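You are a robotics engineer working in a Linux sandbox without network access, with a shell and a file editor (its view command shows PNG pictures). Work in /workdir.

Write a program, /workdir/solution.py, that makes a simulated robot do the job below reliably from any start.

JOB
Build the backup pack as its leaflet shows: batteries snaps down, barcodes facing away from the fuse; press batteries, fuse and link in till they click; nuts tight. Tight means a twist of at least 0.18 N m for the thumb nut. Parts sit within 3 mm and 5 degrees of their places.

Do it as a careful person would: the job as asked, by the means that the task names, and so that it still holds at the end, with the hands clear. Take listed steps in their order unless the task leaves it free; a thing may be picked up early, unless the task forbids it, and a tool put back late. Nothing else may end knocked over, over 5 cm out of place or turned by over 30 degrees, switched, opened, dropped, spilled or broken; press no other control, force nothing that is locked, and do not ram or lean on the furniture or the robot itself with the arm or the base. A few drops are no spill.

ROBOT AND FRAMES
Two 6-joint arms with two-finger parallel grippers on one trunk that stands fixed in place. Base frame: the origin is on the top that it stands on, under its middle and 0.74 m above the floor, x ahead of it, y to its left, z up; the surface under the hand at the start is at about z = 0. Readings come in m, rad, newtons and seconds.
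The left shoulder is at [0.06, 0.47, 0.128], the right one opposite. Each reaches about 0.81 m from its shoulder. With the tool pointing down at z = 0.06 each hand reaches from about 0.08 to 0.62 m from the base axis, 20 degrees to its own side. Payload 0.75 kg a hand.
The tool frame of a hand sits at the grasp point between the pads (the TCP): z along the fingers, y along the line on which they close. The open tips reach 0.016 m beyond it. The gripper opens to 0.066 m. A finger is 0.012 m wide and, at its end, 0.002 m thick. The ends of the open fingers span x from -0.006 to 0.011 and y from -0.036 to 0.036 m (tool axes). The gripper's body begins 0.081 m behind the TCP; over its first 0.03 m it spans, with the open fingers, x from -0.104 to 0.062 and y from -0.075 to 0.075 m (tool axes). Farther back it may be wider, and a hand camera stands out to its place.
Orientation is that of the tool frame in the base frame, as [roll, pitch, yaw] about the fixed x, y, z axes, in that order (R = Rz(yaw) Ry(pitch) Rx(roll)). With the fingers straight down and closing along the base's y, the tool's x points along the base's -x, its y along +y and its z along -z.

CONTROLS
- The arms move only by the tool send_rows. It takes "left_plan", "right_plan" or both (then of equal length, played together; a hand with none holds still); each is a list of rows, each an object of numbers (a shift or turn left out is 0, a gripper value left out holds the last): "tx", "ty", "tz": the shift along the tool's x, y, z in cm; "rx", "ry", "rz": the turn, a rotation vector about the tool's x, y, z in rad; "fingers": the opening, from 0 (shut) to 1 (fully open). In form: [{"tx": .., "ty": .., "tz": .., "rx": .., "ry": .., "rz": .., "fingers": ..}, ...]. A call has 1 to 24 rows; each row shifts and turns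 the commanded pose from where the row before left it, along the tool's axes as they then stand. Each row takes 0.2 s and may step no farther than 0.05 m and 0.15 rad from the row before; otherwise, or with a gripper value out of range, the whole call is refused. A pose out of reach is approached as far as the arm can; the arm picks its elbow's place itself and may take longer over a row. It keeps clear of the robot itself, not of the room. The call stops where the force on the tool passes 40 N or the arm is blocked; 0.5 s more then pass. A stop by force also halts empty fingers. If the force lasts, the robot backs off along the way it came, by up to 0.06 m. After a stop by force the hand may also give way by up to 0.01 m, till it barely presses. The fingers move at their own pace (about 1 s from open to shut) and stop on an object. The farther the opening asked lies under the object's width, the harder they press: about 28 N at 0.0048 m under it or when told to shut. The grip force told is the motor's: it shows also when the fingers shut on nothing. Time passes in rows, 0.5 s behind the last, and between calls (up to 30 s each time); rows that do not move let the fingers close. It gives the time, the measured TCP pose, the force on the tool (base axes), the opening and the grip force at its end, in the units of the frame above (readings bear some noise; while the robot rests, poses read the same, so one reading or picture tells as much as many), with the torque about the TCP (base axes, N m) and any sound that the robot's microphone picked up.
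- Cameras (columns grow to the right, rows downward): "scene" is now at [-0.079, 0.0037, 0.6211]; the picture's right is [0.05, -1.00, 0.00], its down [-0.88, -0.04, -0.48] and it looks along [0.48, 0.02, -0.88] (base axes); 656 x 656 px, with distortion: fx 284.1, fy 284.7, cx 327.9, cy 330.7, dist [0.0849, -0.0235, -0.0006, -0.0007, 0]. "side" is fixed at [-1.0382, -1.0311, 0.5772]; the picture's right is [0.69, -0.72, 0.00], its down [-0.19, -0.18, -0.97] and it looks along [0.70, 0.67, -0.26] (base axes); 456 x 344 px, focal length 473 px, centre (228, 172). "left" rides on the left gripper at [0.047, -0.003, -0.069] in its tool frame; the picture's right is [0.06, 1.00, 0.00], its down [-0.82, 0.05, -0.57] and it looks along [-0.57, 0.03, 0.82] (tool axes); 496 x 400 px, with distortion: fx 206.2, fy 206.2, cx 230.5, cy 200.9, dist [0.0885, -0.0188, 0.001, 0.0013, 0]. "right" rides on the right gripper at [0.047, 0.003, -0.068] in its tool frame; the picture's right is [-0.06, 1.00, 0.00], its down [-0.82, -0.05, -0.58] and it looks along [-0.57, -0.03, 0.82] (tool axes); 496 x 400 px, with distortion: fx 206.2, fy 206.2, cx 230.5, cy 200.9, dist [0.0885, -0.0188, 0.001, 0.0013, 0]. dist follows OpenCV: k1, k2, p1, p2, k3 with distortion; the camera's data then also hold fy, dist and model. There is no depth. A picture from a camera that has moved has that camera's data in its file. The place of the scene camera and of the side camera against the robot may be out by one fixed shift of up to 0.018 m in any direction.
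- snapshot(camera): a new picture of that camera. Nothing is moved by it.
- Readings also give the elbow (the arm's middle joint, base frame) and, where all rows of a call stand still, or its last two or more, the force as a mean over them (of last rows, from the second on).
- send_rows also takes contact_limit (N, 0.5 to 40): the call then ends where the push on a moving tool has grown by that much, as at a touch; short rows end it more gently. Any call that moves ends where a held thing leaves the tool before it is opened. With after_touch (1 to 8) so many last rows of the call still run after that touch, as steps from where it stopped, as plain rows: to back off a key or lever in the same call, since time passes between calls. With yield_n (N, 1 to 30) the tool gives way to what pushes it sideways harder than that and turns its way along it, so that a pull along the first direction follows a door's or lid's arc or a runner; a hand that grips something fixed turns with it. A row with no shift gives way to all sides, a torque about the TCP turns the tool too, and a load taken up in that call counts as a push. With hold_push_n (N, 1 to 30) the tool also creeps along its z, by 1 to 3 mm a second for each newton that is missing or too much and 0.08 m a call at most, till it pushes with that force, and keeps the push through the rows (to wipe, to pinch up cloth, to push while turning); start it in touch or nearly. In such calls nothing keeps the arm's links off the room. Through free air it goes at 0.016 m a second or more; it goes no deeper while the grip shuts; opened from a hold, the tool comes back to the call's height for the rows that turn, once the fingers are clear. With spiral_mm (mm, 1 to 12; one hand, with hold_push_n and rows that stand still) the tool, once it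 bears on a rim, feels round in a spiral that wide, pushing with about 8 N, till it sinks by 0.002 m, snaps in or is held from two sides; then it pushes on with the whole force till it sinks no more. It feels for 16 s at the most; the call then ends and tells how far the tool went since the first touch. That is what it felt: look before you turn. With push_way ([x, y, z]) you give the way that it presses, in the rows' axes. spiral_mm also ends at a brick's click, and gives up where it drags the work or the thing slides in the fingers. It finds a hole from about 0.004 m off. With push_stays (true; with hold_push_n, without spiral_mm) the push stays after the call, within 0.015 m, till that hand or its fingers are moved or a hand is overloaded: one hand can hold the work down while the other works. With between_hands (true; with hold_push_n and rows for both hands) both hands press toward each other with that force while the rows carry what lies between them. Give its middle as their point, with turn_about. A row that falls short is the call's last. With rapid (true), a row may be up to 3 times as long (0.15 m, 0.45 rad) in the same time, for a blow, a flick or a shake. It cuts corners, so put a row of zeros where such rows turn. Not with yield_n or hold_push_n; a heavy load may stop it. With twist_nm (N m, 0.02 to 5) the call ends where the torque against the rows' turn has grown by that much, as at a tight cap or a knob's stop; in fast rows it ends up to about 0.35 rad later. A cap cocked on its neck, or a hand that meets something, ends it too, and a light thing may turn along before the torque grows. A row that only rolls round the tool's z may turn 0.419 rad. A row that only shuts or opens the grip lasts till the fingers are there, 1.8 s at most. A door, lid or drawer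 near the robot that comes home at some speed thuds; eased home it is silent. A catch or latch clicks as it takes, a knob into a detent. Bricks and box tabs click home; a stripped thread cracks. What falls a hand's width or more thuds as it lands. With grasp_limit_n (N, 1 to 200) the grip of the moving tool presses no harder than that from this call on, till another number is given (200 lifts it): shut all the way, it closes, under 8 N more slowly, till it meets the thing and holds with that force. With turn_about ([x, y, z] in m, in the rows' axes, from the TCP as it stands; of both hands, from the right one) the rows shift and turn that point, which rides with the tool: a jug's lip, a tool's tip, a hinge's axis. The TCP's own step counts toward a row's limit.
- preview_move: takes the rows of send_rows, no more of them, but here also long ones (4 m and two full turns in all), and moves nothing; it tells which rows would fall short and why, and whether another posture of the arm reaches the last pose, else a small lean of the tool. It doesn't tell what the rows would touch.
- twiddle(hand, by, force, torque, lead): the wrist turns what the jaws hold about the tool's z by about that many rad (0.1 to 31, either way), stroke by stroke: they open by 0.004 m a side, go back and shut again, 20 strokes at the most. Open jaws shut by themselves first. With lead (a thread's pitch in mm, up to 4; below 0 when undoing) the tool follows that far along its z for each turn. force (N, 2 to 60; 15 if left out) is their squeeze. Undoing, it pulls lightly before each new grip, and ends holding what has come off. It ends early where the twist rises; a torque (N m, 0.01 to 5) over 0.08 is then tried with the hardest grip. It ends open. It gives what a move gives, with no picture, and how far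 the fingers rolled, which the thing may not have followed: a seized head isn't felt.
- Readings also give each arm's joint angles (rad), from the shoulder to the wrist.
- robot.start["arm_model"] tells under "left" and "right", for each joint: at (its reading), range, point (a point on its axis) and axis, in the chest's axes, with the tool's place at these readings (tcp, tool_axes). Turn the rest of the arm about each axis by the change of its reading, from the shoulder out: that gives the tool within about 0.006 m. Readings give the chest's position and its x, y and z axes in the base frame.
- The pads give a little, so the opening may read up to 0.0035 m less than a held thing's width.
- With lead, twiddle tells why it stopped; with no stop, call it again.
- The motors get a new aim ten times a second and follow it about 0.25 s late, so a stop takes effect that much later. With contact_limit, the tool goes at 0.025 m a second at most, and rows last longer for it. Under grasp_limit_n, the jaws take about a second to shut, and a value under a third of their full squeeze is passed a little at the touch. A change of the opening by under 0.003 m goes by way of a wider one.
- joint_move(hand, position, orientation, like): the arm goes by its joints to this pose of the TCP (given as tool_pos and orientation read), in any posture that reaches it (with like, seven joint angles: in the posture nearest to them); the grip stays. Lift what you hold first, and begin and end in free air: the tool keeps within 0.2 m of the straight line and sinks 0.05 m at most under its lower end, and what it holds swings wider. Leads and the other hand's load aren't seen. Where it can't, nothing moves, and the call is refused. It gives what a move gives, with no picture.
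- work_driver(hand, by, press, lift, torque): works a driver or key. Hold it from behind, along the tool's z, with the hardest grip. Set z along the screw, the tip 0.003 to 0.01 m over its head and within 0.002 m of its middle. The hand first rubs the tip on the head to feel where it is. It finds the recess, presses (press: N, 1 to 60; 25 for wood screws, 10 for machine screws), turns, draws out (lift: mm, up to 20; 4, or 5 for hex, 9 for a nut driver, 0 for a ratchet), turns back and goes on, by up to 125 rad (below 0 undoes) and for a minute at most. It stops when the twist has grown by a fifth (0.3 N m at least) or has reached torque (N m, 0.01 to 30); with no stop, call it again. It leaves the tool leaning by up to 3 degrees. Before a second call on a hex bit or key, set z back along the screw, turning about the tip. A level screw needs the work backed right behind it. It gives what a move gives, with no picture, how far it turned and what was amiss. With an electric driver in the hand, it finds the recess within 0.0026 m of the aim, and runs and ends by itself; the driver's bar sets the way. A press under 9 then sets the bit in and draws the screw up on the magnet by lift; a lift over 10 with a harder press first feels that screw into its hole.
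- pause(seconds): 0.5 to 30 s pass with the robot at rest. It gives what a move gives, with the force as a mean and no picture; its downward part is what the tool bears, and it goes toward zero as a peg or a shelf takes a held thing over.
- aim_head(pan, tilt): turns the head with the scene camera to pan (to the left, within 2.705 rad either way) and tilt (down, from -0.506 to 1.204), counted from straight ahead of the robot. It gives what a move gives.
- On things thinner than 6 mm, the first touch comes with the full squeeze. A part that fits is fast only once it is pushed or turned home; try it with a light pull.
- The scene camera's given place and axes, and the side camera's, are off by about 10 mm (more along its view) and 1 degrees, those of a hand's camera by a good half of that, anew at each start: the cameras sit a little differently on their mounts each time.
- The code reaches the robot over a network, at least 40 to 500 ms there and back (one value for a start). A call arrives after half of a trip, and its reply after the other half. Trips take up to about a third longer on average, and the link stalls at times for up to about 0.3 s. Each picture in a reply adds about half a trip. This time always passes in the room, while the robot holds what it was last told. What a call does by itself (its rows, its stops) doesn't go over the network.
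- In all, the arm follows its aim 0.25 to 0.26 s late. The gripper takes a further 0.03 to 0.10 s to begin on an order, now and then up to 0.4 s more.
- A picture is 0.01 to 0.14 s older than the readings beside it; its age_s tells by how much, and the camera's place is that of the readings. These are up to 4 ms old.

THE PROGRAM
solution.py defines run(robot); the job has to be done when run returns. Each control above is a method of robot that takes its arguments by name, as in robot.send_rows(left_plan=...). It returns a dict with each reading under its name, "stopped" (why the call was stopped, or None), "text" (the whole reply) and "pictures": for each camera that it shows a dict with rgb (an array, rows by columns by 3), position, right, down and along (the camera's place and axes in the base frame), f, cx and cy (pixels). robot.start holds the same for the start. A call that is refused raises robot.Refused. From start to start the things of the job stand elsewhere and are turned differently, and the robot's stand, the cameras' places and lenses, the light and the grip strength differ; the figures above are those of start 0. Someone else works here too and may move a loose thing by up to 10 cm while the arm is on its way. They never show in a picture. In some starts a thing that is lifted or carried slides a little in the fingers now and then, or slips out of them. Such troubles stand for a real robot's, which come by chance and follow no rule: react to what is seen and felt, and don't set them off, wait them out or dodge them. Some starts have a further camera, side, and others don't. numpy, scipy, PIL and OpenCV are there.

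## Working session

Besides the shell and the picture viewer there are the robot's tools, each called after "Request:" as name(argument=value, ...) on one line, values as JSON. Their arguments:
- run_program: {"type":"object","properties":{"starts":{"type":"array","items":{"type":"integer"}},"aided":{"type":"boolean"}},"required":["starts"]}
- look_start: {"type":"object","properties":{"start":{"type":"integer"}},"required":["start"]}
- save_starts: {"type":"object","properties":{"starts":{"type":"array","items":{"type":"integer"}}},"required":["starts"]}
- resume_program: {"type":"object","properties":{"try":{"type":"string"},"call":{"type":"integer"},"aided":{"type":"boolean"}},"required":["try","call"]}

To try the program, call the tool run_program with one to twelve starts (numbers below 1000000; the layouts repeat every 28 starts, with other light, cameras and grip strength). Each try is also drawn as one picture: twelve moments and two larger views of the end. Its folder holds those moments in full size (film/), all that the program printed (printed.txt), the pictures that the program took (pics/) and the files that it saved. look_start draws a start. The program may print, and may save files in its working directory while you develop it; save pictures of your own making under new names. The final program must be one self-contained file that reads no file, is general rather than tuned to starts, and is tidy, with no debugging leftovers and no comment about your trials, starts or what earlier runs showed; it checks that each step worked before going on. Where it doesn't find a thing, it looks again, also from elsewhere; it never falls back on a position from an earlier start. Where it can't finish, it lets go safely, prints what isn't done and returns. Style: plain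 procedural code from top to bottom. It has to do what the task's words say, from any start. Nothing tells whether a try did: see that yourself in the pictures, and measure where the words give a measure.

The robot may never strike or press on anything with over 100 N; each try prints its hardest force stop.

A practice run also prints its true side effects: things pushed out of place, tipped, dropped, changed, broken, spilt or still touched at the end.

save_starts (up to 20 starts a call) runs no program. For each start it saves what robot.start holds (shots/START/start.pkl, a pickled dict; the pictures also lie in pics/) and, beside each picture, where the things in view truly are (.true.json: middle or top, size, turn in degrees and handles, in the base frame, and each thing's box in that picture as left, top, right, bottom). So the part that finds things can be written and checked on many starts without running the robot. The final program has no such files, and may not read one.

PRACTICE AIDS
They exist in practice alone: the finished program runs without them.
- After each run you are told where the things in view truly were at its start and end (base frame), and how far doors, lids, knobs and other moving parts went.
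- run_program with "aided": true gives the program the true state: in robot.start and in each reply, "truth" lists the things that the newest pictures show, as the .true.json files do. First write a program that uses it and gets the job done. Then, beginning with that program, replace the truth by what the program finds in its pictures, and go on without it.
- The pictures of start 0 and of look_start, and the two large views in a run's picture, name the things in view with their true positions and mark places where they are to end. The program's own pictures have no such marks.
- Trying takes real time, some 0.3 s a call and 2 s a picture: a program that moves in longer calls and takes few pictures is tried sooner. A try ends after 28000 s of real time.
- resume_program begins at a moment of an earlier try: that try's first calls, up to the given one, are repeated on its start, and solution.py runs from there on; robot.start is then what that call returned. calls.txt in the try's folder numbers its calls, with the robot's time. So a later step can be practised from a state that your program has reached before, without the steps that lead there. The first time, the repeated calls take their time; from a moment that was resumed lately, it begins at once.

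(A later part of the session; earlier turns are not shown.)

View /workdir/tmp/m1.png

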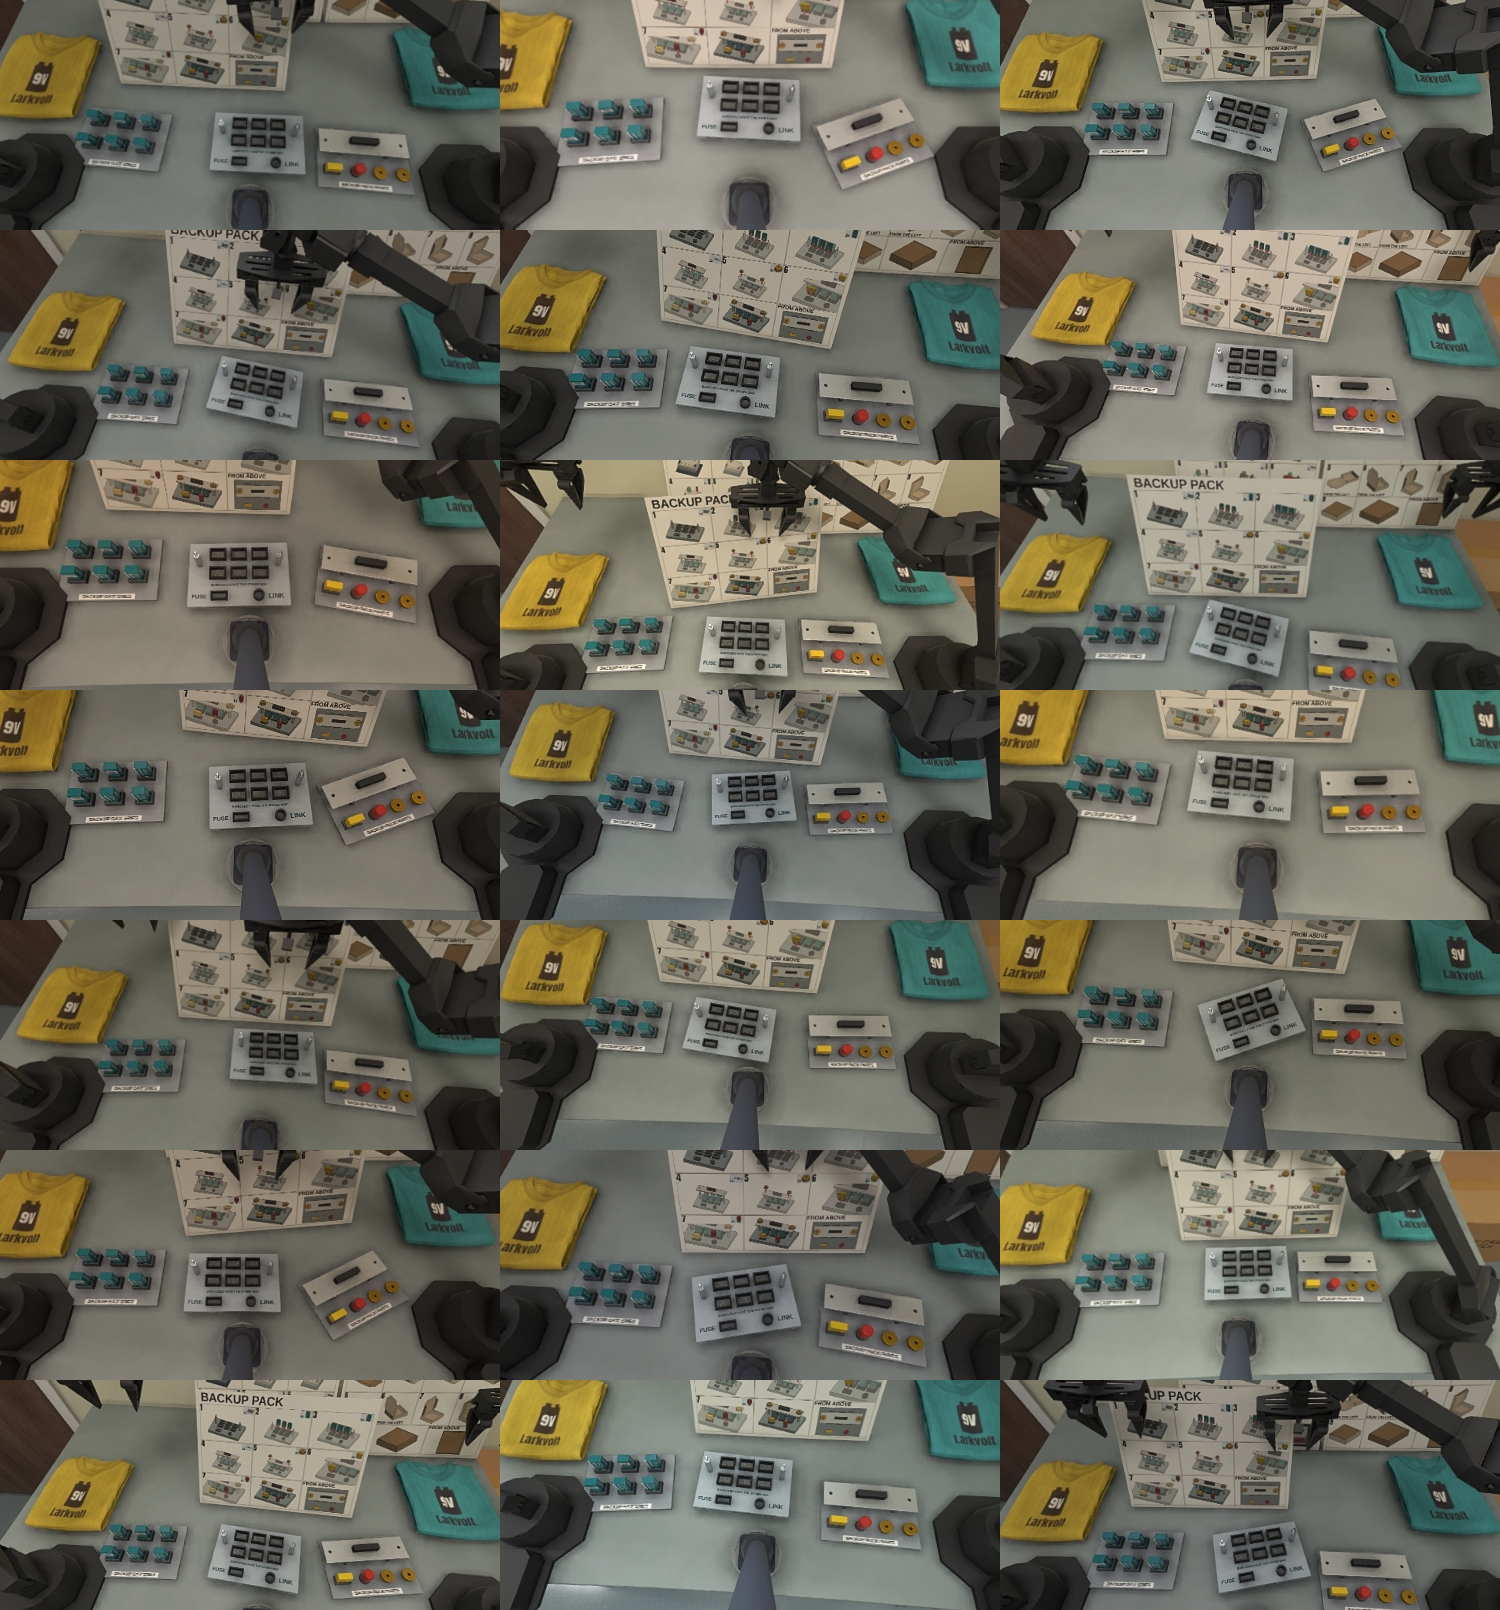

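```bash
cd /workdir; mkdir -p dev; cat > dev/x1.py <<'EOF'
import numpy as np, cv2, pickle, time
from scipy.spatial.transform import Rotation as Rot
def pose(r,h):
    return np.array(r[h+'_tool_pos']), Rot.from_euler('xyz',r[h+'_orientation']).as_matrix()
DOWN=np.diag([-1.,1,-1])
def Rz(a): return Rot.from_euler('z',a).as_matrix()
def Ry(a): return Rot.from_euler('y',a).as_matrix()
def rows(p0,R0,p1,R1,step=0.03,rs=0.12,f=None):
    rv=Rot.from_matrix(R0.T@R1).as_rotvec()
    n=int(max(1,np.ceil(np.linalg.norm(p1-p0)/step),np.ceil(np.linalg.norm(rv)/rs)))
    out=[];R=R0
    for i in range(n):
        d=R.T@(p1-p0)/n*100
        row=dict(tx=d[0],ty=d[1],tz=d[2],rx=rv[0]/n,ry=rv[1]/n,rz=rv[2]/n)
        if f is not None: row['fingers']=f
        out.append({k:float(v) for k,v in row.items()}); R=R@Rot.from_rotvec(rv/n).as_matrix()
    return out
def run(robot):
    r=robot.start
    print([x for x in dir(robot) if not x.startswith('_')])
    cmd={h:pose(r,h) for h in('left','right')}
    log=[]
    def go(h,p,R):
        p=np.array(p,float)
        rr=rows(*cmd[h],p,R)
        for i in range(0,len(rr),24):
            t=time.time()
            r=robot.send_rows(**{h+'_plan':rr[i:i+24]})
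        cmd[h]=(p,R)
        q,Q=pose(r,h)
        print(h,p,'err',np.round((q-p)*1000,1),np.round(np.degrees(Rot.from_matrix(Q@R.T).as_rotvec()),2),r['stopped'],list(r['pictures']),r['clock'],time.time()-t)
        log.append(r)
        return r
    r=go('right',[0.27,0,0.215],DOWN)
    print(r['text']); print({k:v for k,v in r.items() if k not in('text','pictures')})
    r=robot.snapshot(camera='right'); print(r['text'],r.keys())
    print(robot.preview_move(right_plan=rows(*cmd['right'],np.array([0.15,0,0.15]),DOWN))['text'])
    go('right',[0.26,0.1,0.26],Ry(-0.3)@DOWN)
    go('right',[0.26,-0.1,0.26],Ry(-0.3)@DOWN)
    go('right',[0.26,-0.1,0.17],Ry(-0.3)@DOWN)
    go('right',[0.26,0.0,0.17],Ry(-0.3)@DOWN)
    go('right',[0.26,0.1,0.17],Ry(-0.3)@DOWN)
    go('right',[0.22,0.0,0.12],Ry(-0.3)@DOWN)
    go('right',[0.17,0.02,0.14],DOWN)
    go('right',[0.16,0.02,0.11],DOWN)
    go('right',[0.16,-0.1,0.13],DOWN)
    go('right',[0.13,-0.235,0.13],DOWN)
    go('right',[0.11,-0.235,0.08],DOWN)
    go('right',[0.2,-0.3,0.2],DOWN)
    go('left',[0.25,0.29,0.2],DOWN)
    go('left',[0.15,0.29,0.14],DOWN)
    go('left',[0.13,0.29,0.09],DOWN)
    go('left',[0.16,0.29,0.14],DOWN)
    pickle.dump(log,open('log.pkl','wb'))
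EOF
cp dev/x1.py solution.py
```

```text
(no output)
```

Request:
run_program(starts=[0], aided=true)

```text
start 0: the program ran to its end; ended at 22 s after 19 calls; force stops 0; side effects: none; picture: runs/003_start0/film.png
truly, at the start (base frame, m): backup pack base middle [0.157, 0.02, 0.043], turned -89.0 degrees; clamp plate middle [0.167, -0.235, 0.028], turned -88.0 degrees; backup battery middle [0.196, 0.346, 0.032], turned -94.0 degrees; backup battery middle [0.191, 0.286, 0.032], turned 86.0 degrees; backup battery middle [0.186, 0.226, 0.032], turned -94.0 degrees; backup battery middle [0.141, 0.35, 0.032], turned 86.0 degrees; backup battery middle [0.136, 0.29, 0.032], turned -94.0 degrees; backup battery middle [0.131, 0.23, 0.032], turned -94.0 degrees; thumb nut middle [0.103, -0.267, 0.016], turned 92.0 degrees; thumb nut middle [0.105, -0.314, 0.016], turned 92.0 degrees; fuse carrier middle [0.1, -0.167, 0.025], turned -88.0 degrees; link plug middle [0.102, -0.219, 0.027], turned 92.0 degrees; backup pack leaflet middle [0.366, -0.003, 0.133], turned -91.0 degrees; yellow t-shirt middle [0.315, 0.52, 0.011], its own corners (two of the hem, then the upper outer ends) [[0.435, 0.543, 0.013], [0.433, 0.478, 0.009], [0.347, 0.449, 0.009], [0.348, 0.592, 0.011]], the middle of its top edge [0.44, 0.522, 0.008], 27% lying open; vacuum head leaflet middle [0.621, 0.02, 0.133], turned -90.0 degrees; clamp board middle [0.134, -0.236, 0.009], turned -88.0 degrees
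truly, at the end (base frame, m): backup pack base middle [0.157, 0.02, 0.043], turned -89.0 degrees; clamp plate middle [0.167, -0.235, 0.028], turned -88.0 degrees; backup battery middle [0.196, 0.346, 0.032], turned -94.0 degrees; backup battery middle [0.191, 0.286, 0.032], turned 86.0 degrees; backup battery middle [0.186, 0.226, 0.032], turned -94.0 degrees; backup battery middle [0.141, 0.35, 0.032], turned 86.0 degrees; backup battery middle [0.136, 0.29, 0.032], turned -94.0 degrees; backup battery middle [0.131, 0.23, 0.032], turned -94.0 degrees; thumb nut middle [0.103, -0.267, 0.016], turned 92.0 degrees; thumb nut middle [0.105, -0.314, 0.016], turned 92.0 degrees; fuse carrier middle [0.1, -0.167, 0.025], turned -88.0 degrees; link plug middle [0.102, -0.219, 0.027], turned 92.0 degrees; battery board middle [0.156, 0.289, 0.011], turned -94.0 degrees; clamp board middle [0.134, -0.236, 0.009], turned -88.0 degrees; teal t-shirt middle [0.366, -0.48, 0.011], its own corners (two of the hem, then the upper outer ends) [[0.485, -0.457, 0.013], [0.483, -0.522, 0.009], [0.397, -0.551, 0.009], [0.398, -0.408, 0.011]], the middle of its top edge [0.491, -0.478, 0.008], 28% lying open; yellow t-shirt middle [0.315, 0.52, 0.011], its own corners (two of the hem, then the upper outer ends) [[0.435, 0.543, 0.013], [0.433, 0.478, 0.009], [0.347, 0.449, 0.009], [0.348, 0.592, 0.011]], the middle of its top edge [0.44, 0.522, 0.008], 27% lying open
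yaw': 92.0, 'tilt': 0, 'foot_top_z': [0.008, 0.045]}, {'name': 'backup pack leaflet', 'centre': [0.366, -0.003, 0.133], 'size': [0.42, 0.193, 0.265], 'yaw': -91.0, 'tilt': 0, 'foot_top_z': [0.0, 0.265]}, {'name': 'yellow t-shirt', 'centre': [0.315, 0.52, 0.011], 'corners': [[0.206, 0.613, 0.014], [0.204, 0.421, 0.01], [0.428, 0.414, 0.009], [0.427, 0.62, 0.007]], 'top_z': 0.032, 'own_corners': [[0.435, 0.543, 0.013], [0.433, 0.478, 0.009], [0.347, 0.449, 0.009], [0.348, 0.592, 0.011]], 'lies_open': 0.27, 'neck': [0.44, 0.522, 0.008]}, {'name': 'clamp board', 'centre': [0.134, -0.236, 0.009], 'size': [0.2, 0.14, 0.017], 'yaw': -88.0, 'tilt': 0, 'foot_top_z': [0.0, 0.017]}, {'name': 'battery board', 'centre': [0.156, 0.289, 0.011], 'size': [0.2, 0.14, 0.022], 'yaw': -94.0, 'tilt': 0, 'foot_top_z': [0.0, 0.022]}]}
taken dict_keys(['stopped', 'text', 'taken', 'truth', 'pictures'])
every row is in reach
right [0.26 0.1  0.26] err [  6.8 -79.9 -34. ] [-1.000e-02  1.341e+01  3.800e-01] None [] 1.8 0.6978919506072998
right [ 0.26 -0.1   0.26] err [  6.8 -77.2 -34.9] [ 0.23 13.41 -0.17] None [] 3.9 2.127814292907715
right [ 0.26 -0.1   0.17] err [-12.4 -79.4 -26.2] [ 1.   13.06  0.1 ] None [] 5.1 1.2043426036834717
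right [0.26 0.   0.17] err [-13.7 -82.8 -31.6] [ 0.25 13.29  0.14] None [] 6.4 2.1074559688568115
right [0.26 0.1  0.17] err [-11.7 -81.8 -30.6] [ 0.08 13.29  0.11] None [] 7.8 1.3623695373535156
right [0.22 0.   0.12] err [-20.4 -77.8 -24.4] [-0.2  13.29 -0.06] None [] 9.2 1.3486833572387695
right [0.17 0.02 0.14] err [-19.5 -81.  -11.1] [ 0.2  12.38  0.07] None [] 10.3 1.0808770656585693
right [0.16 0.02 0.11] err [-21.8 -77.9  -3.2] [ 0.96 12.49  0.27] None [] 11.3 1.7219154834747314
right [ 0.16 -0.1   0.13] err [-20.8 -75.4  -9.2] [ 0.38 12.89 -0.08] None [] 12.8 1.5439035892486572
right [ 0.13  -0.235  0.13 ] err [-19.1 -74.9  -2.1] [ 1.11 12.78 -0.03] None [] 14.4 1.4101626873016357
right [ 0.11  -0.235  0.08 ] err [-27.8 -76.6   6.6] [ 1.24 12.5   0.35] None [] 15.3 0.9172444343566895
right [ 0.2 -0.3  0.2] err [ -8.5 -79.1 -23.3] [ 1.05 13.29 -0.03] None [] 17.1 2.3120086193084717
left [0.25 0.29 0.2 ] err [3.  0.4 0.4] [ 0.43 -0.12 -0.21] None [] 19.0 2.1297712326049805
left [0.15 0.29 0.14] err [3.6 0.  0.5] [ 0.32 -0.52  0.02] None [] 20.4 1.5376474857330322
left [0.13 0.29 0.09] err [4.3 0.8 2.2] [-0.21 -0.8  -0.02] None [] 21.4 1.5804781913757324
left [0.16 0.29 0.14] err [-0.4  3.4 -4.5] [ 0.89 -0.29  0.09] None [] 22.3 0.8131062984466553
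```

```bash
cd /workdir; ls -R runs/003_start0; cut -c1-400 runs/003_start0/printed.txt | head -60; cut -c1-300 runs/003_start0/calls.txt
```

```text
runs/003_start0:
calls.txt
film
film.png
log.pkl
pics
printed.txt
solution.py

runs/003_start0/film:
00_0s.png
01_0s.png
02_5s.png
03_5s.png
04_10s.png
05_10s.png
06_15s.png
07_15s.png
08_20s.png
09_20s.png
10_22s.png
11_22s.png

runs/003_start0/pics:
000_left.json
000_left.png
000_right.json
000_right.png
000_scene.json
000_scene.png
000_side.json
000_side.png
002_right.json
002_right.png
['Refused', 'start']
right [0.27  0.    0.215] err [ 2.2  1.4 -6.4] [-0.55  0.28  0.44] None [] 0.8 0.998621940612793
clock: 0.8
left_tool_pos: [0.4014, 0.3876, 0.2472]
left_orientation: [3.14, -0.021, 3.141]
left_contact_force: [-0.2, -0.4, -1.0]
left_moment: [0.03, -0.02, 0.0]
left_grip_width: 0.0661
left_grasp_force: 0.1
left_joint angles: [0.236, -0.012, 0.0, 1.522, 0.003, 1.653, 0.234]
left_elbow: [0.1122, 0.4554, 0.4317]
right_tool_pos: [0.2722, 0.0014, 0.2086]
right_orientation: [-3.132, -0.005, -3.134]
right_contact_force: [2.1, 4.7, 1.9]
right_moment: [0.0, -0.03, 0.05]
right_grip_width: 0.0657
right_grasp_force: 0.1
right_joint angles: [1.148, 0.653, 0.0, 0.654, 0.0, 1.845, 1.14]
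right_elbow: [0.1551, -0.2609, 0.3306]
right joints allow a turn about the tool's z of: [1.92, -4.189]
chest position: [-0.0, -0.0, 0.1281]
chest axes: [[1.0, 0.0, 0.0], [0.0, 1.0, 0.0], [0.0, 0.0, 1.0]]
head pan, tilt: [0.045, 1.07]
{'stopped': None, 'clock': 0.8, 'left_tool_pos': [0.4014, 0.3876, 0.2472], 'left_orientation': [3.14, -0.021, 3.141], 'left_contact_force': [-0.2, -0.4, -1.0], 'left_moment': [0.03, -0.02, 0.0], 'left_grip_width': 0.0661, 'left_grasp_force': 0.1, 'left_joint angles': [0.236, -0.012, 0.0, 1.522, 0.003, 1.653, 0.234], 'left_elbow': [0.1122, 0.4554, 0.4317], 'right_tool_pos': [0.2722, 0.0014, 0.2086]
taken dict_keys(['stopped', 'text', 'taken', 'truth', 'pictures'])
every row is in reach
right [0.26 0.1  0.26] err [  6.8 -79.9 -34. ] [-1.000e-02  1.341e+01  3.800e-01] None [] 1.8 0.6978919506072998
right [ 0.26 -0.1   0.26] err [  6.8 -77.2 -34.9] [ 0.23 13.41 -0.17] None [] 3.9 2.127814292907715
right [ 0.26 -0.1   0.17] err [-12.4 -79.4 -26.2] [ 1.   13.06  0.1 ] None [] 5.1 1.2043426036834717
right [0.26 0.   0.17] err [-13.7 -82.8 -31.6] [ 0.25 13.29  0.14] None [] 6.4 2.1074559688568115
right [0.26 0.1  0.17] err [-11.7 -81.8 -30.6] [ 0.08 13.29  0.11] None [] 7.8 1.3623695373535156
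right [0.22 0.   0.12] err [-20.4 -77.8 -24.4] [-0.2  13.29 -0.06] None [] 9.2 1.3486833572387695
right [0.17 0.02 0.14] err [-19.5 -81.  -11.1] [ 0.2  12.38  0.07] None [] 10.3 1.0808770656585693
right [0.16 0.02 0.11] err [-21.8 -77.9  -3.2] [ 0.96 12.49  0.27] None [] 11.3 1.7219154834747314
right [ 0.16 -0.1   0.13] err [-20.8 -75.4  -9.2] [ 0.38 12.89 -0.08] None [] 12.8 1.5439035892486572
right [ 0.13  -0.235  0.13 ] err [-19.1 -74.9  -2.1] [ 1.11 12.78 -0.03] None [] 14.4 1.4101626873016357
right [ 0.11  -0.235  0.08 ] err [-27.8 -76.6   6.6] [ 1.24 12.5   0.35] None [] 15.3 0.9172444343566895
right [ 0.2 -0.3  0.2] err [ -8.5 -79.1 -23.3] [ 1.05 13.29 -0.03] None [] 17.1 2.3120086193084717
left [0.25 0.29 0.2 ] err [3.  0.4 0.4] [ 0.43 -0.12 -0.21] None [] 19.0 2.1297712326049805
left [0.15 0.29 0.14] err [3.6 0.  0.5] [ 0.32 -0.52  0.02] None [] 20.4 1.5376474857330322
left [0.13 0.29 0.09] err [4.3 0.8 2.2] [-0.21 -0.8  -0.02] None [] 21.4 1.5804781913757324
left [0.16 0.29 0.14] err [-0.4  3.4 -4.5] [ 0.89 -0.29  0.09] None [] 22.3 0.8131062984466553
1 0.8 s send_rows
2 0.8 s snapshot
3 0.9 s preview_move
4 1.8 s send_rows
5 3.9 s send_rows
6 5.1 s send_rows
7 6.4 s send_rows
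8 7.8 s send_rows
9 9.2 s send_rows
10 10.3 s send_rows
11 11.3 s send_rows
12 12.8 s send_rows
13 14.4 s send_rows
14 15.3 s send_rows
15 17.1 s send_rows
16 19.0 s send_rows
17 20.4 s send_rows
18 21.4 s send_rows
19 22.3 s send_rows
```

View /workdir/runs/003_start0/film.png

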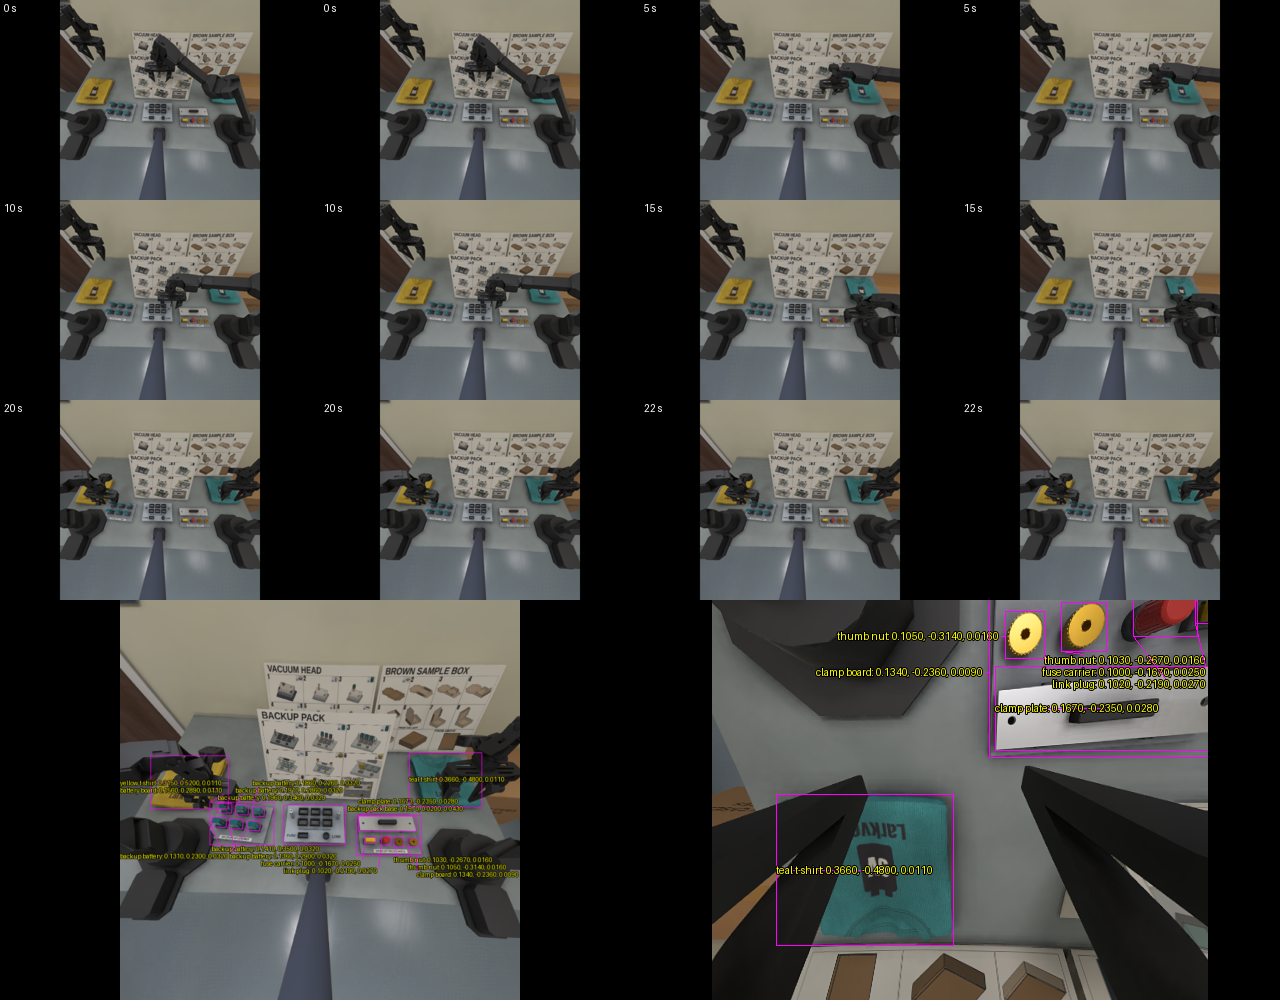

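```bash
cd /workdir; python3 -c "
import pickle
L=pickle.load(open('runs/003_start0/log.pkl','rb'))
print(L[1]['text']); print(L[1].keys()); print(L[-2]['text'])
"
```

```text
clock: 1.8
left_tool_pos: [0.4015, 0.3876, 0.2473]
left_orientation: [3.14, -0.021, 3.141]
left_contact_force: [-1.2, 0.0, -0.4]
left_moment: [0.0, -0.04, -0.01]
left_grip_width: 0.0661
left_grasp_force: 0.1
left_joint angles: [0.236, -0.012, 0.0, 1.522, 0.003, 1.653, 0.234]
left_elbow: [0.1139, 0.4578, 0.4311]
right_tool_pos: [0.2668, 0.0201, 0.226]
right_orientation: [3.141, 0.066, -3.135]
right_contact_force: [-1.8, -2.3, -0.6]
right_moment: [-0.01, 0.02, 0.03]
right_grip_width: 0.0657
right_grasp_force: 0.2
right_joint angles: [1.194, 0.812, 0.0, 0.297, -0.066, 2.009, 1.159]
right_elbow: [0.1543, -0.2308, 0.2918]
right hand out of reach, approached as far as the arm can: row 1 (row 1: the arm is stretched; short by 0.003 m and 0.0 rad)
right joints allow a turn about the tool's z of: [1.745, -4.189]
chest position: [-0.0, -0.0, 0.1281]
chest axes: [[1.0, 0.0, 0.0], [0.0, 1.0, 0.0], [0.0, 0.0, 1.0]]
head pan, tilt: [0.045, 1.07]
dict_keys(['stopped', 'text', 'clock', 'left_tool_pos', 'left_orientation', 'left_contact_force', 'left_moment', 'left_grip_width', 'left_grasp_force', 'left_joint angles', 'left_elbow', 'right_tool_pos', 'right_orientation', 'right_contact_force', 'right_moment', 'right_grip_width', 'right_grasp_force', 'right_joint angles', 'right_elbow', 'right hand out of reach, approached as far as the arm can', "right joints allow a turn about the tool's z of", 'chest position', 'chest axes', 'head pan, tilt', 'truth', 'pictures'])
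clock: 21.4
left_tool_pos: [0.1343, 0.2908, 0.0922]
left_orientation: [-3.138, 0.014, -3.142]
left_contact_force: [0.2, -0.6, 0.4]
left_moment: [0.03, -0.01, -0.05]
left_grip_width: 0.0661
left_grasp_force: 0.0
left_joint angles: [1.189, -0.452, 0.0, 2.478, -0.012, 1.107, 1.194]
left_elbow: [0.0326, 0.5413, 0.4213]
right_tool_pos: [0.1916, -0.379, 0.1779]
right_orientation: [3.123, -0.232, -3.138]
right_contact_force: [-1.1, 0.2, -1.0]
right_moment: [-0.01, -0.01, 0.0]
right_grip_width: 0.0657
right_grasp_force: 0.0
right_joint angles: [0.457, -0.524, 0.0, 2.246, 0.119, 1.621, 0.449]
right_elbow: [-0.0281, -0.5139, 0.4188]
left joints allow a turn about the tool's z of: [4.189, -1.745]
chest position: [-0.0, -0.0, 0.1281]
chest axes: [[1.0, 0.0, 0.0], [0.0, 1.0, 0.0], [0.0, 0.0, 1.0]]
head pan, tilt: [0.045, 1.07]
```

```bash
cd /workdir; cat > dev/x1.py <<'EOF'
import numpy as np, cv2, pickle, time
from scipy.spatial.transform import Rotation as Rot
def pose(r,h):
    return np.array(r[h+'_tool_pos']), Rot.from_euler('xyz',r[h+'_orientation']).as_matrix()
DOWN=np.diag([-1.,1,-1])
def Rz(a): return Rot.from_euler('z',a).as_matrix()
def Ry(a): return Rot.from_euler('y',a).as_matrix()
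def rows(p0,R0,p1,R1,step=0.03,rs=0.12,f=None):
    rv=Rot.from_matrix(R0.T@R1).as_rotvec()
    n=int(max(1,np.ceil(np.linalg.norm(p1-p0)/step),np.ceil(np.linalg.norm(rv)/rs)))
    out=[];R=R0
    for i in range(n):
        d=R.T@(p1-p0)/n*100
        row=dict(tx=d[0],ty=d[1],tz=d[2],rx=rv[0]/n,ry=rv[1]/n,rz=rv[2]/n)
        if f is not None: row['fingers']=f
        out.append({k:float(v) for k,v in row.items()}); R=R@Rot.from_rotvec(rv/n).as_matrix()
    return out
def run(robot):
    r=robot.start
    cmd={h:pose(r,h) for h in('left','right')}
    log=[]
    def go(h,p,R,snap=True):
        p=np.array(p,float)
        rr=rows(*cmd[h],p,R)
        for i in range(0,len(rr),24):
            r=robot.send_rows(**{h+'_plan':rr[i:i+24]})
        cmd[h]=(p,R)
        q,Q=pose(r,h)
        if 'out of reach' in r['text']: cmd[h]=(q,Q); print('OUT')
        print(h,p,'err',np.round((q-p)*1000,1),np.round(np.degrees(Rot.from_matrix(Q@R.T).as_rotvec()),2),r['stopped'],r['clock'])
        if snap:
            s=robot.snapshot(camera=h); log.append((h,r,s))
        return r
    go('right',[0.30,-0.08,0.26],Ry(-0.3)@DOWN)
    go('right',[0.28,-0.12,0.2],Ry(-0.3)@DOWN)
    go('right',[0.28,0.0,0.2],Ry(-0.3)@DOWN)
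    go('right',[0.26,-0.13,0.13],Ry(-0.3)@DOWN)
    go('right',[0.26,0.0,0.13],Ry(-0.3)@DOWN)
    go('right',[0.25,0.0,0.09],Ry(-0.2)@DOWN)
    go('right',[0.25,-0.13,0.09],Ry(-0.2)@DOWN)
    go('right',[0.22,0.0,0.12],DOWN)
    go('right',[0.17,0.02,0.14],DOWN)
    go('right',[0.18,0.02,0.08],DOWN)
    go('right',[0.14,0.02,0.07],DOWN)
    go('right',[0.16,0.02,0.13],DOWN,False)
    go('right',[0.16,-0.1,0.13],DOWN)
    go('right',[0.15,-0.235,0.13],DOWN)
    go('right',[0.17,-0.235,0.08],DOWN)
    go('right',[0.11,-0.2,0.08],DOWN)
    go('right',[0.11,-0.28,0.06],DOWN)
    go('right',[0.2,-0.3,0.2],DOWN,False)
    go('left',[0.30,0.12,0.26],Ry(-0.3)@DOWN)
    go('left',[0.28,0.12,0.2],Ry(-0.3)@DOWN)
    go('left',[0.26,0.13,0.13],Ry(-0.3)@DOWN)
    go('left',[0.25,0.13,0.09],Ry(-0.2)@DOWN)
    go('left',[0.25,0.29,0.15],DOWN)
    go('left',[0.17,0.29,0.14],DOWN)
    go('left',[0.14,0.29,0.09],DOWN)
    go('left',[0.19,0.29,0.085],DOWN)
    go('left',[0.16,0.29,0.14],DOWN,False)
    go('left',[0.16,0.29,0.10],Rz(np.pi/2)@DOWN)
    go('left',[0.16,0.29,0.10],Rz(np.pi*0.99)@DOWN)
    log.append(('scene',None,robot.snapshot(camera='scene')))
    pickle.dump(log,open('log.pkl','wb'))
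EOF
cp dev/x1.py solution.py
```

```text
(no output)
```

Request:
run_program(starts=[0], aided=true)

```text
start 0: the program ran to its end; ended at 42 s after 56 calls; force stops 0; side effects: none; picture: runs/004_start0/film.png
truly, at the start (base frame, m): backup pack base middle [0.157, 0.02, 0.043], turned -89.0 degrees; clamp plate middle [0.167, -0.235, 0.028], turned -88.0 degrees; backup battery middle [0.196, 0.346, 0.032], turned -94.0 degrees; backup battery middle [0.191, 0.286, 0.032], turned 86.0 degrees; backup battery middle [0.186, 0.226, 0.032], turned -94.0 degrees; backup battery middle [0.141, 0.35, 0.032], turned 86.0 degrees; backup battery middle [0.136, 0.29, 0.032], turned -94.0 degrees; backup battery middle [0.131, 0.23, 0.032], turned -94.0 degrees; thumb nut middle [0.103, -0.267, 0.016], turned 92.0 degrees; thumb nut middle [0.105, -0.314, 0.016], turned 92.0 degrees; fuse carrier middle [0.1, -0.167, 0.025], turned -88.0 degrees; link plug middle [0.102, -0.219, 0.027], turned 92.0 degrees; backup pack leaflet middle [0.366, -0.003, 0.133], turned -91.0 degrees; yellow t-shirt middle [0.315, 0.52, 0.011], its own corners (two of the hem, then the upper outer ends) [[0.435, 0.543, 0.013], [0.433, 0.478, 0.009], [0.347, 0.449, 0.009], [0.348, 0.592, 0.011]], the middle of its top edge [0.44, 0.522, 0.008], 27% lying open; vacuum head leaflet middle [0.621, 0.02, 0.133], turned -90.0 degrees; clamp board middle [0.134, -0.236, 0.009], turned -88.0 degrees
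truly, at the end (base frame, m): backup pack base middle [0.157, 0.02, 0.043], turned -89.0 degrees; clamp plate middle [0.167, -0.235, 0.028], turned -88.0 degrees; backup battery middle [0.196, 0.346, 0.032], turned -94.0 degrees; backup battery middle [0.191, 0.286, 0.032], turned 86.0 degrees; backup battery middle [0.186, 0.226, 0.032], turned -94.0 degrees; backup battery middle [0.141, 0.35, 0.032], turned 86.0 degrees; backup battery middle [0.136, 0.29, 0.032], turned -94.0 degrees; backup battery middle [0.131, 0.23, 0.032], turned -94.0 degrees; thumb nut middle [0.103, -0.267, 0.016], turned 92.0 degrees; thumb nut middle [0.105, -0.314, 0.016], turned 92.0 degrees; fuse carrier middle [0.1, -0.167, 0.025], turned -88.0 degrees; link plug middle [0.102, -0.219, 0.027], turned 92.0 degrees; battery board middle [0.156, 0.289, 0.011], turned -94.0 degrees; clamp board middle [0.134, -0.236, 0.009], turned -88.0 degrees; yellow t-shirt middle [0.315, 0.52, 0.011], its own corners (two of the hem, then the upper outer ends) [[0.435, 0.543, 0.013], [0.433, 0.478, 0.009], [0.347, 0.449, 0.009], [0.348, 0.592, 0.011]], the middle of its top edge [0.44, 0.522, 0.008], 27% lying open; teal t-shirt middle [0.366, -0.48, 0.011], its own corners (two of the hem, then the upper outer ends) [[0.485, -0.457, 0.013], [0.483, -0.522, 0.009], [0.397, -0.551, 0.009], [0.398, -0.408, 0.011]], the middle of its top edge [0.491, -0.478, 0.008], 28% lying open
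right [ 0.3  -0.08  0.26] err [ 2.   0.5 -3.7] [-0.36  0.4  -0.08] None 1.4
right [ 0.28 -0.12  0.2 ] err [ 2.  -0.6 -1.2] [-0.2   0.17 -0.09] None 2.6
right [0.28 0.   0.2 ] err [-0.1 -4.6  1.3] [-0.09 -0.    0.06] None 4.0
right [ 0.26 -0.13  0.13] err [-2.3  2.5 -0.6] [-0.2  -0.    0.43] None 5.8
right [0.26 0.   0.13] err [-0.2 -4.7  2.3] [-0.2  -0.29  0.14] None 7.4
right [0.25 0.   0.09] err [-0.9  1.   8.2] [ 0.87 -0.52  0.09] None 8.4
right [ 0.25 -0.13  0.09] err [-1.6  1.2 -1.7] [ 0.09  0.06 -0.19] None 10.1
right [0.22 0.   0.12] err [ 0.5 -4.8  0.6] [ 0.32 -0.46 -0.26] None 11.7
right [0.17 0.02 0.14] err [-0.9 -2.9  0.3] [ 0.26 -0.4   0.09] None 12.7
right [0.18 0.02 0.08] err [-2.6  1.2  6.6] [ 0.89 -0.58 -0.32] None 13.9
right [0.14 0.02 0.07] err [ 0.5  0.8 -1.5] [ 0.09 -0.52  0.09] None 15.0
right [0.16 0.02 0.13] err [ -2.5  -2.6 -10.9] [-1.41 -0.23 -0.09] None 16.2
right [ 0.16 -0.1   0.13] err [-1.5  1.7 -1.7] [-0.21 -0.4  -0.09] None 17.8
right [ 0.15  -0.235  0.13 ] err [-0.7  2.1  1.2] [ 0.49 -0.52 -0.02] None 19.4
right [ 0.17  -0.235  0.08 ] err [-0.8  2.   5.1] [ 1.01 -0.69 -0.09] None 20.4
right [ 0.11 -0.2   0.08] err [ 0.8 -3.2  0.1] [ 0.32 -0.46  0.02] None 21.7
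right [ 0.11 -0.28  0.06] err [-0.5  3.5  1.5] [ 0.49 -0.52 -0.09] None 22.9
right [ 0.2 -0.3  0.2] err [-3.7 -3.2 -2.4] [ 0.49 -0.17 -0.09] None 24.7
left [0.3  0.12 0.26] err [-0.6  2.1 -3.8] [ 0.85 -0.12 -0.23] None 27.3
left [0.28 0.12 0.2 ] err [ 2.9 -1.3 -5.5] [ 1.35 -0.12 -0.07] None 28.5
left [0.26 0.13 0.13] err [ 3.2  0.4 -3.5] [ 1.13 -0.29  0.03] None 29.8
left [0.25 0.13 0.09] err [ 0.2 -1.1  3. ] [ 0.09 -1.26 -0.07] None 30.8
left [0.25 0.29 0.15] err [ 2.8 -1.8 -1.3] [ 0.61 -0.69  0.21] None 32.6
left [0.17 0.29 0.14] err [ 2.9 -0.4 -0.5] [ 0.43 -0.8  -0.03] None 33.8
left [0.14 0.29 0.09] err [4.  0.1 2.5] [ 0.15 -1.09  0.09] None 34.9
left [0.19  0.29  0.085] err [-1.4  3.5 -1.7] [ 0.78 -0.74  0.1 ] None 35.9
left [0.16 0.29 0.14] err [ 1.2  3.3 -5.7] [ 1.07 -0.63  0.1 ] None 37.2
left [0.16 0.29 0.1 ] err [ 2.9 -0.6  0.6] [-0.12 -1.01 -0.7 ] None 40.6
OUT
left [0.16 0.29 0.1 ] err [3.6 0.8 0. ] [  0.37  -0.61 -63.69] None 42.2
```

```bash
cd /workdir; cat > dev/mont.py <<'EOF'
import cv2,numpy as np,sys,glob,os
def mont(ims,out,cols=3,names=None):
    H=max(i.shape[0] for i in ims);W=max(i.shape[1] for i in ims)
    rows=(len(ims)+cols-1)//cols
    M=np.zeros((rows*H,cols*W,3),np.uint8)
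    for k,i in enumerate(ims):
        i=i.copy()
        if i.ndim==2: i=cv2.cvtColor(i,cv2.COLOR_GRAY2BGR)
        if names: cv2.putText(i,str(names[k]),(3,14),0,0.5,(0,255,255),1)
        M[k//cols*H:k//cols*H+i.shape[0],k%cols*W:k%cols*W+i.shape[1]]=i
    cv2.imwrite(out,M)
if __name__=='__main__':
    out=sys.argv[1];cols=int(sys.argv[2]);fs=sys.argv[3:]
    ims=[cv2.imread(f) for f in fs]
    if os.environ.get('ROT'): ims=[cv2.rotate(i,cv2.ROTATE_180) for i in ims]
    mont(ims,out,cols,[os.path.basename(f) for f in fs])
EOF
ls runs/004_start0/pics/*.png | tr '\n' ' '; cd runs/004_start0/pics; ROT=1 python3 /workdir/dev/mont.py /workdir/tmp/a.png 3 002_right.png 004_right.png 006_right.png 008_right.png 010_right.png 012_right.png 014_right.png 036_left.png 038_left.png 040_left.png 042_left.png 016_right.png
```

```text
runs/004_start0/pics/000_left.png runs/004_start0/pics/000_right.png runs/004_start0/pics/000_scene.png runs/004_start0/pics/000_side.png runs/004_start0/pics/002_right.png runs/004_start0/pics/004_right.png runs/004_start0/pics/006_right.png runs/004_start0/pics/009_right.png runs/004_start0/pics/011_right.png runs/004_start0/pics/013_right.png runs/004_start0/pics/015_right.png runs/004_start0/pics/018_right.png runs/004_start0/pics/020_right.png runs/004_start0/pics/022_right.png runs/004_start0/pics/024_right.png runs/004_start0/pics/028_right.png runs/004_start0/pics/030_right.png runs/004_start0/pics/032_right.png runs/004_start0/pics/034_right.png runs/004_start0/pics/037_right.png runs/004_start0/pics/040_left.png runs/004_start0/pics/043_left.png runs/004_start0/pics/045_left.png runs/004_start0/pics/047_left.png runs/004_start0/pics/049_left.png runs/004_start0/pics/052_left.png runs/004_start0/pics/054_left.png runs/004_start0/pics/056_left.png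 runs/004_start0/pics/060_left.png runs/004_start0/pics/062_left.png runs/004_start0/pics/063_scene.png [ WARN:0@0.027] global loadsave.cpp:275 findDecoder imread_('008_right.png'): can't open/read file: check file path/integrity
[ WARN:0@0.027] global loadsave.cpp:275 findDecoder imread_('010_right.png'): can't open/read file: check file path/integrity
[ WARN:0@0.027] global loadsave.cpp:275 findDecoder imread_('012_right.png'): can't open/read file: check file path/integrity
[ WARN:0@0.027] global loadsave.cpp:275 findDecoder imread_('014_right.png'): can't open/read file: check file path/integrity
[ WARN:0@0.027] global loadsave.cpp:275 findDecoder imread_('036_left.png'): can't open/read file: check file path/integrity
[ WARN:0@0.027] global loadsave.cpp:275 findDecoder imread_('038_left.png'): can't open/read file: check file path/integrity
[ WARN:0@0.033] global loadsave.cpp:275 findDecoder imread_('042_left.png'): can't open/read file: check file path/integrity
[ WARN:0@0.033] global loadsave.cpp:275 findDecoder imread_('016_right.png'): can't open/read file: check file path/integrity
Traceback (most recent call last):
  File "/workdir/dev/mont.py", line 16, in <module>
    mont(ims,out,cols,[os.path.basename(f) for f in fs])
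    ~~~~^^^^^^^^^^^^^^^^^^^^^^^^^^^^^^^^^^^^^^^^^^^^^^^^
  File "/workdir/dev/mont.py", line 3, in mont
    H=max(i.shape[0] for i in ims);W=max(i.shape[1] for i in ims)
  File "/workdir/dev/mont.py", line 3, in <genexpr>
    H=max(i.shape[0] for i in ims);W=max(i.shape[1] for i in ims)
          ^^^^^^^
AttributeError: 'NoneType' object has no attribute 'shape'
```

View /workdir/tmp/a.png

```text
The path /workdir/tmp/a.png does not exist. Please provide a valid path.
```

```bash
cd /workdir/runs/004_start0/pics; ROT=1 python3 /workdir/dev/mont.py /workdir/tmp/a.png 3 043_left.png 006_right.png 004_right.png 045_left.png 011_right.png 009_right.png 047_left.png 013_right.png 015_right.png; ROT=1 python3 /workdir/dev/mont.py /workdir/tmp/b.png 3 018_right.png 020_right.png 022_right.png 024_right.png 030_right.png 032_right.png 034_right.png 037_right.png 052_left.png 054_left.png 056_left.png 060_left.png
```

```text
(no output)
```

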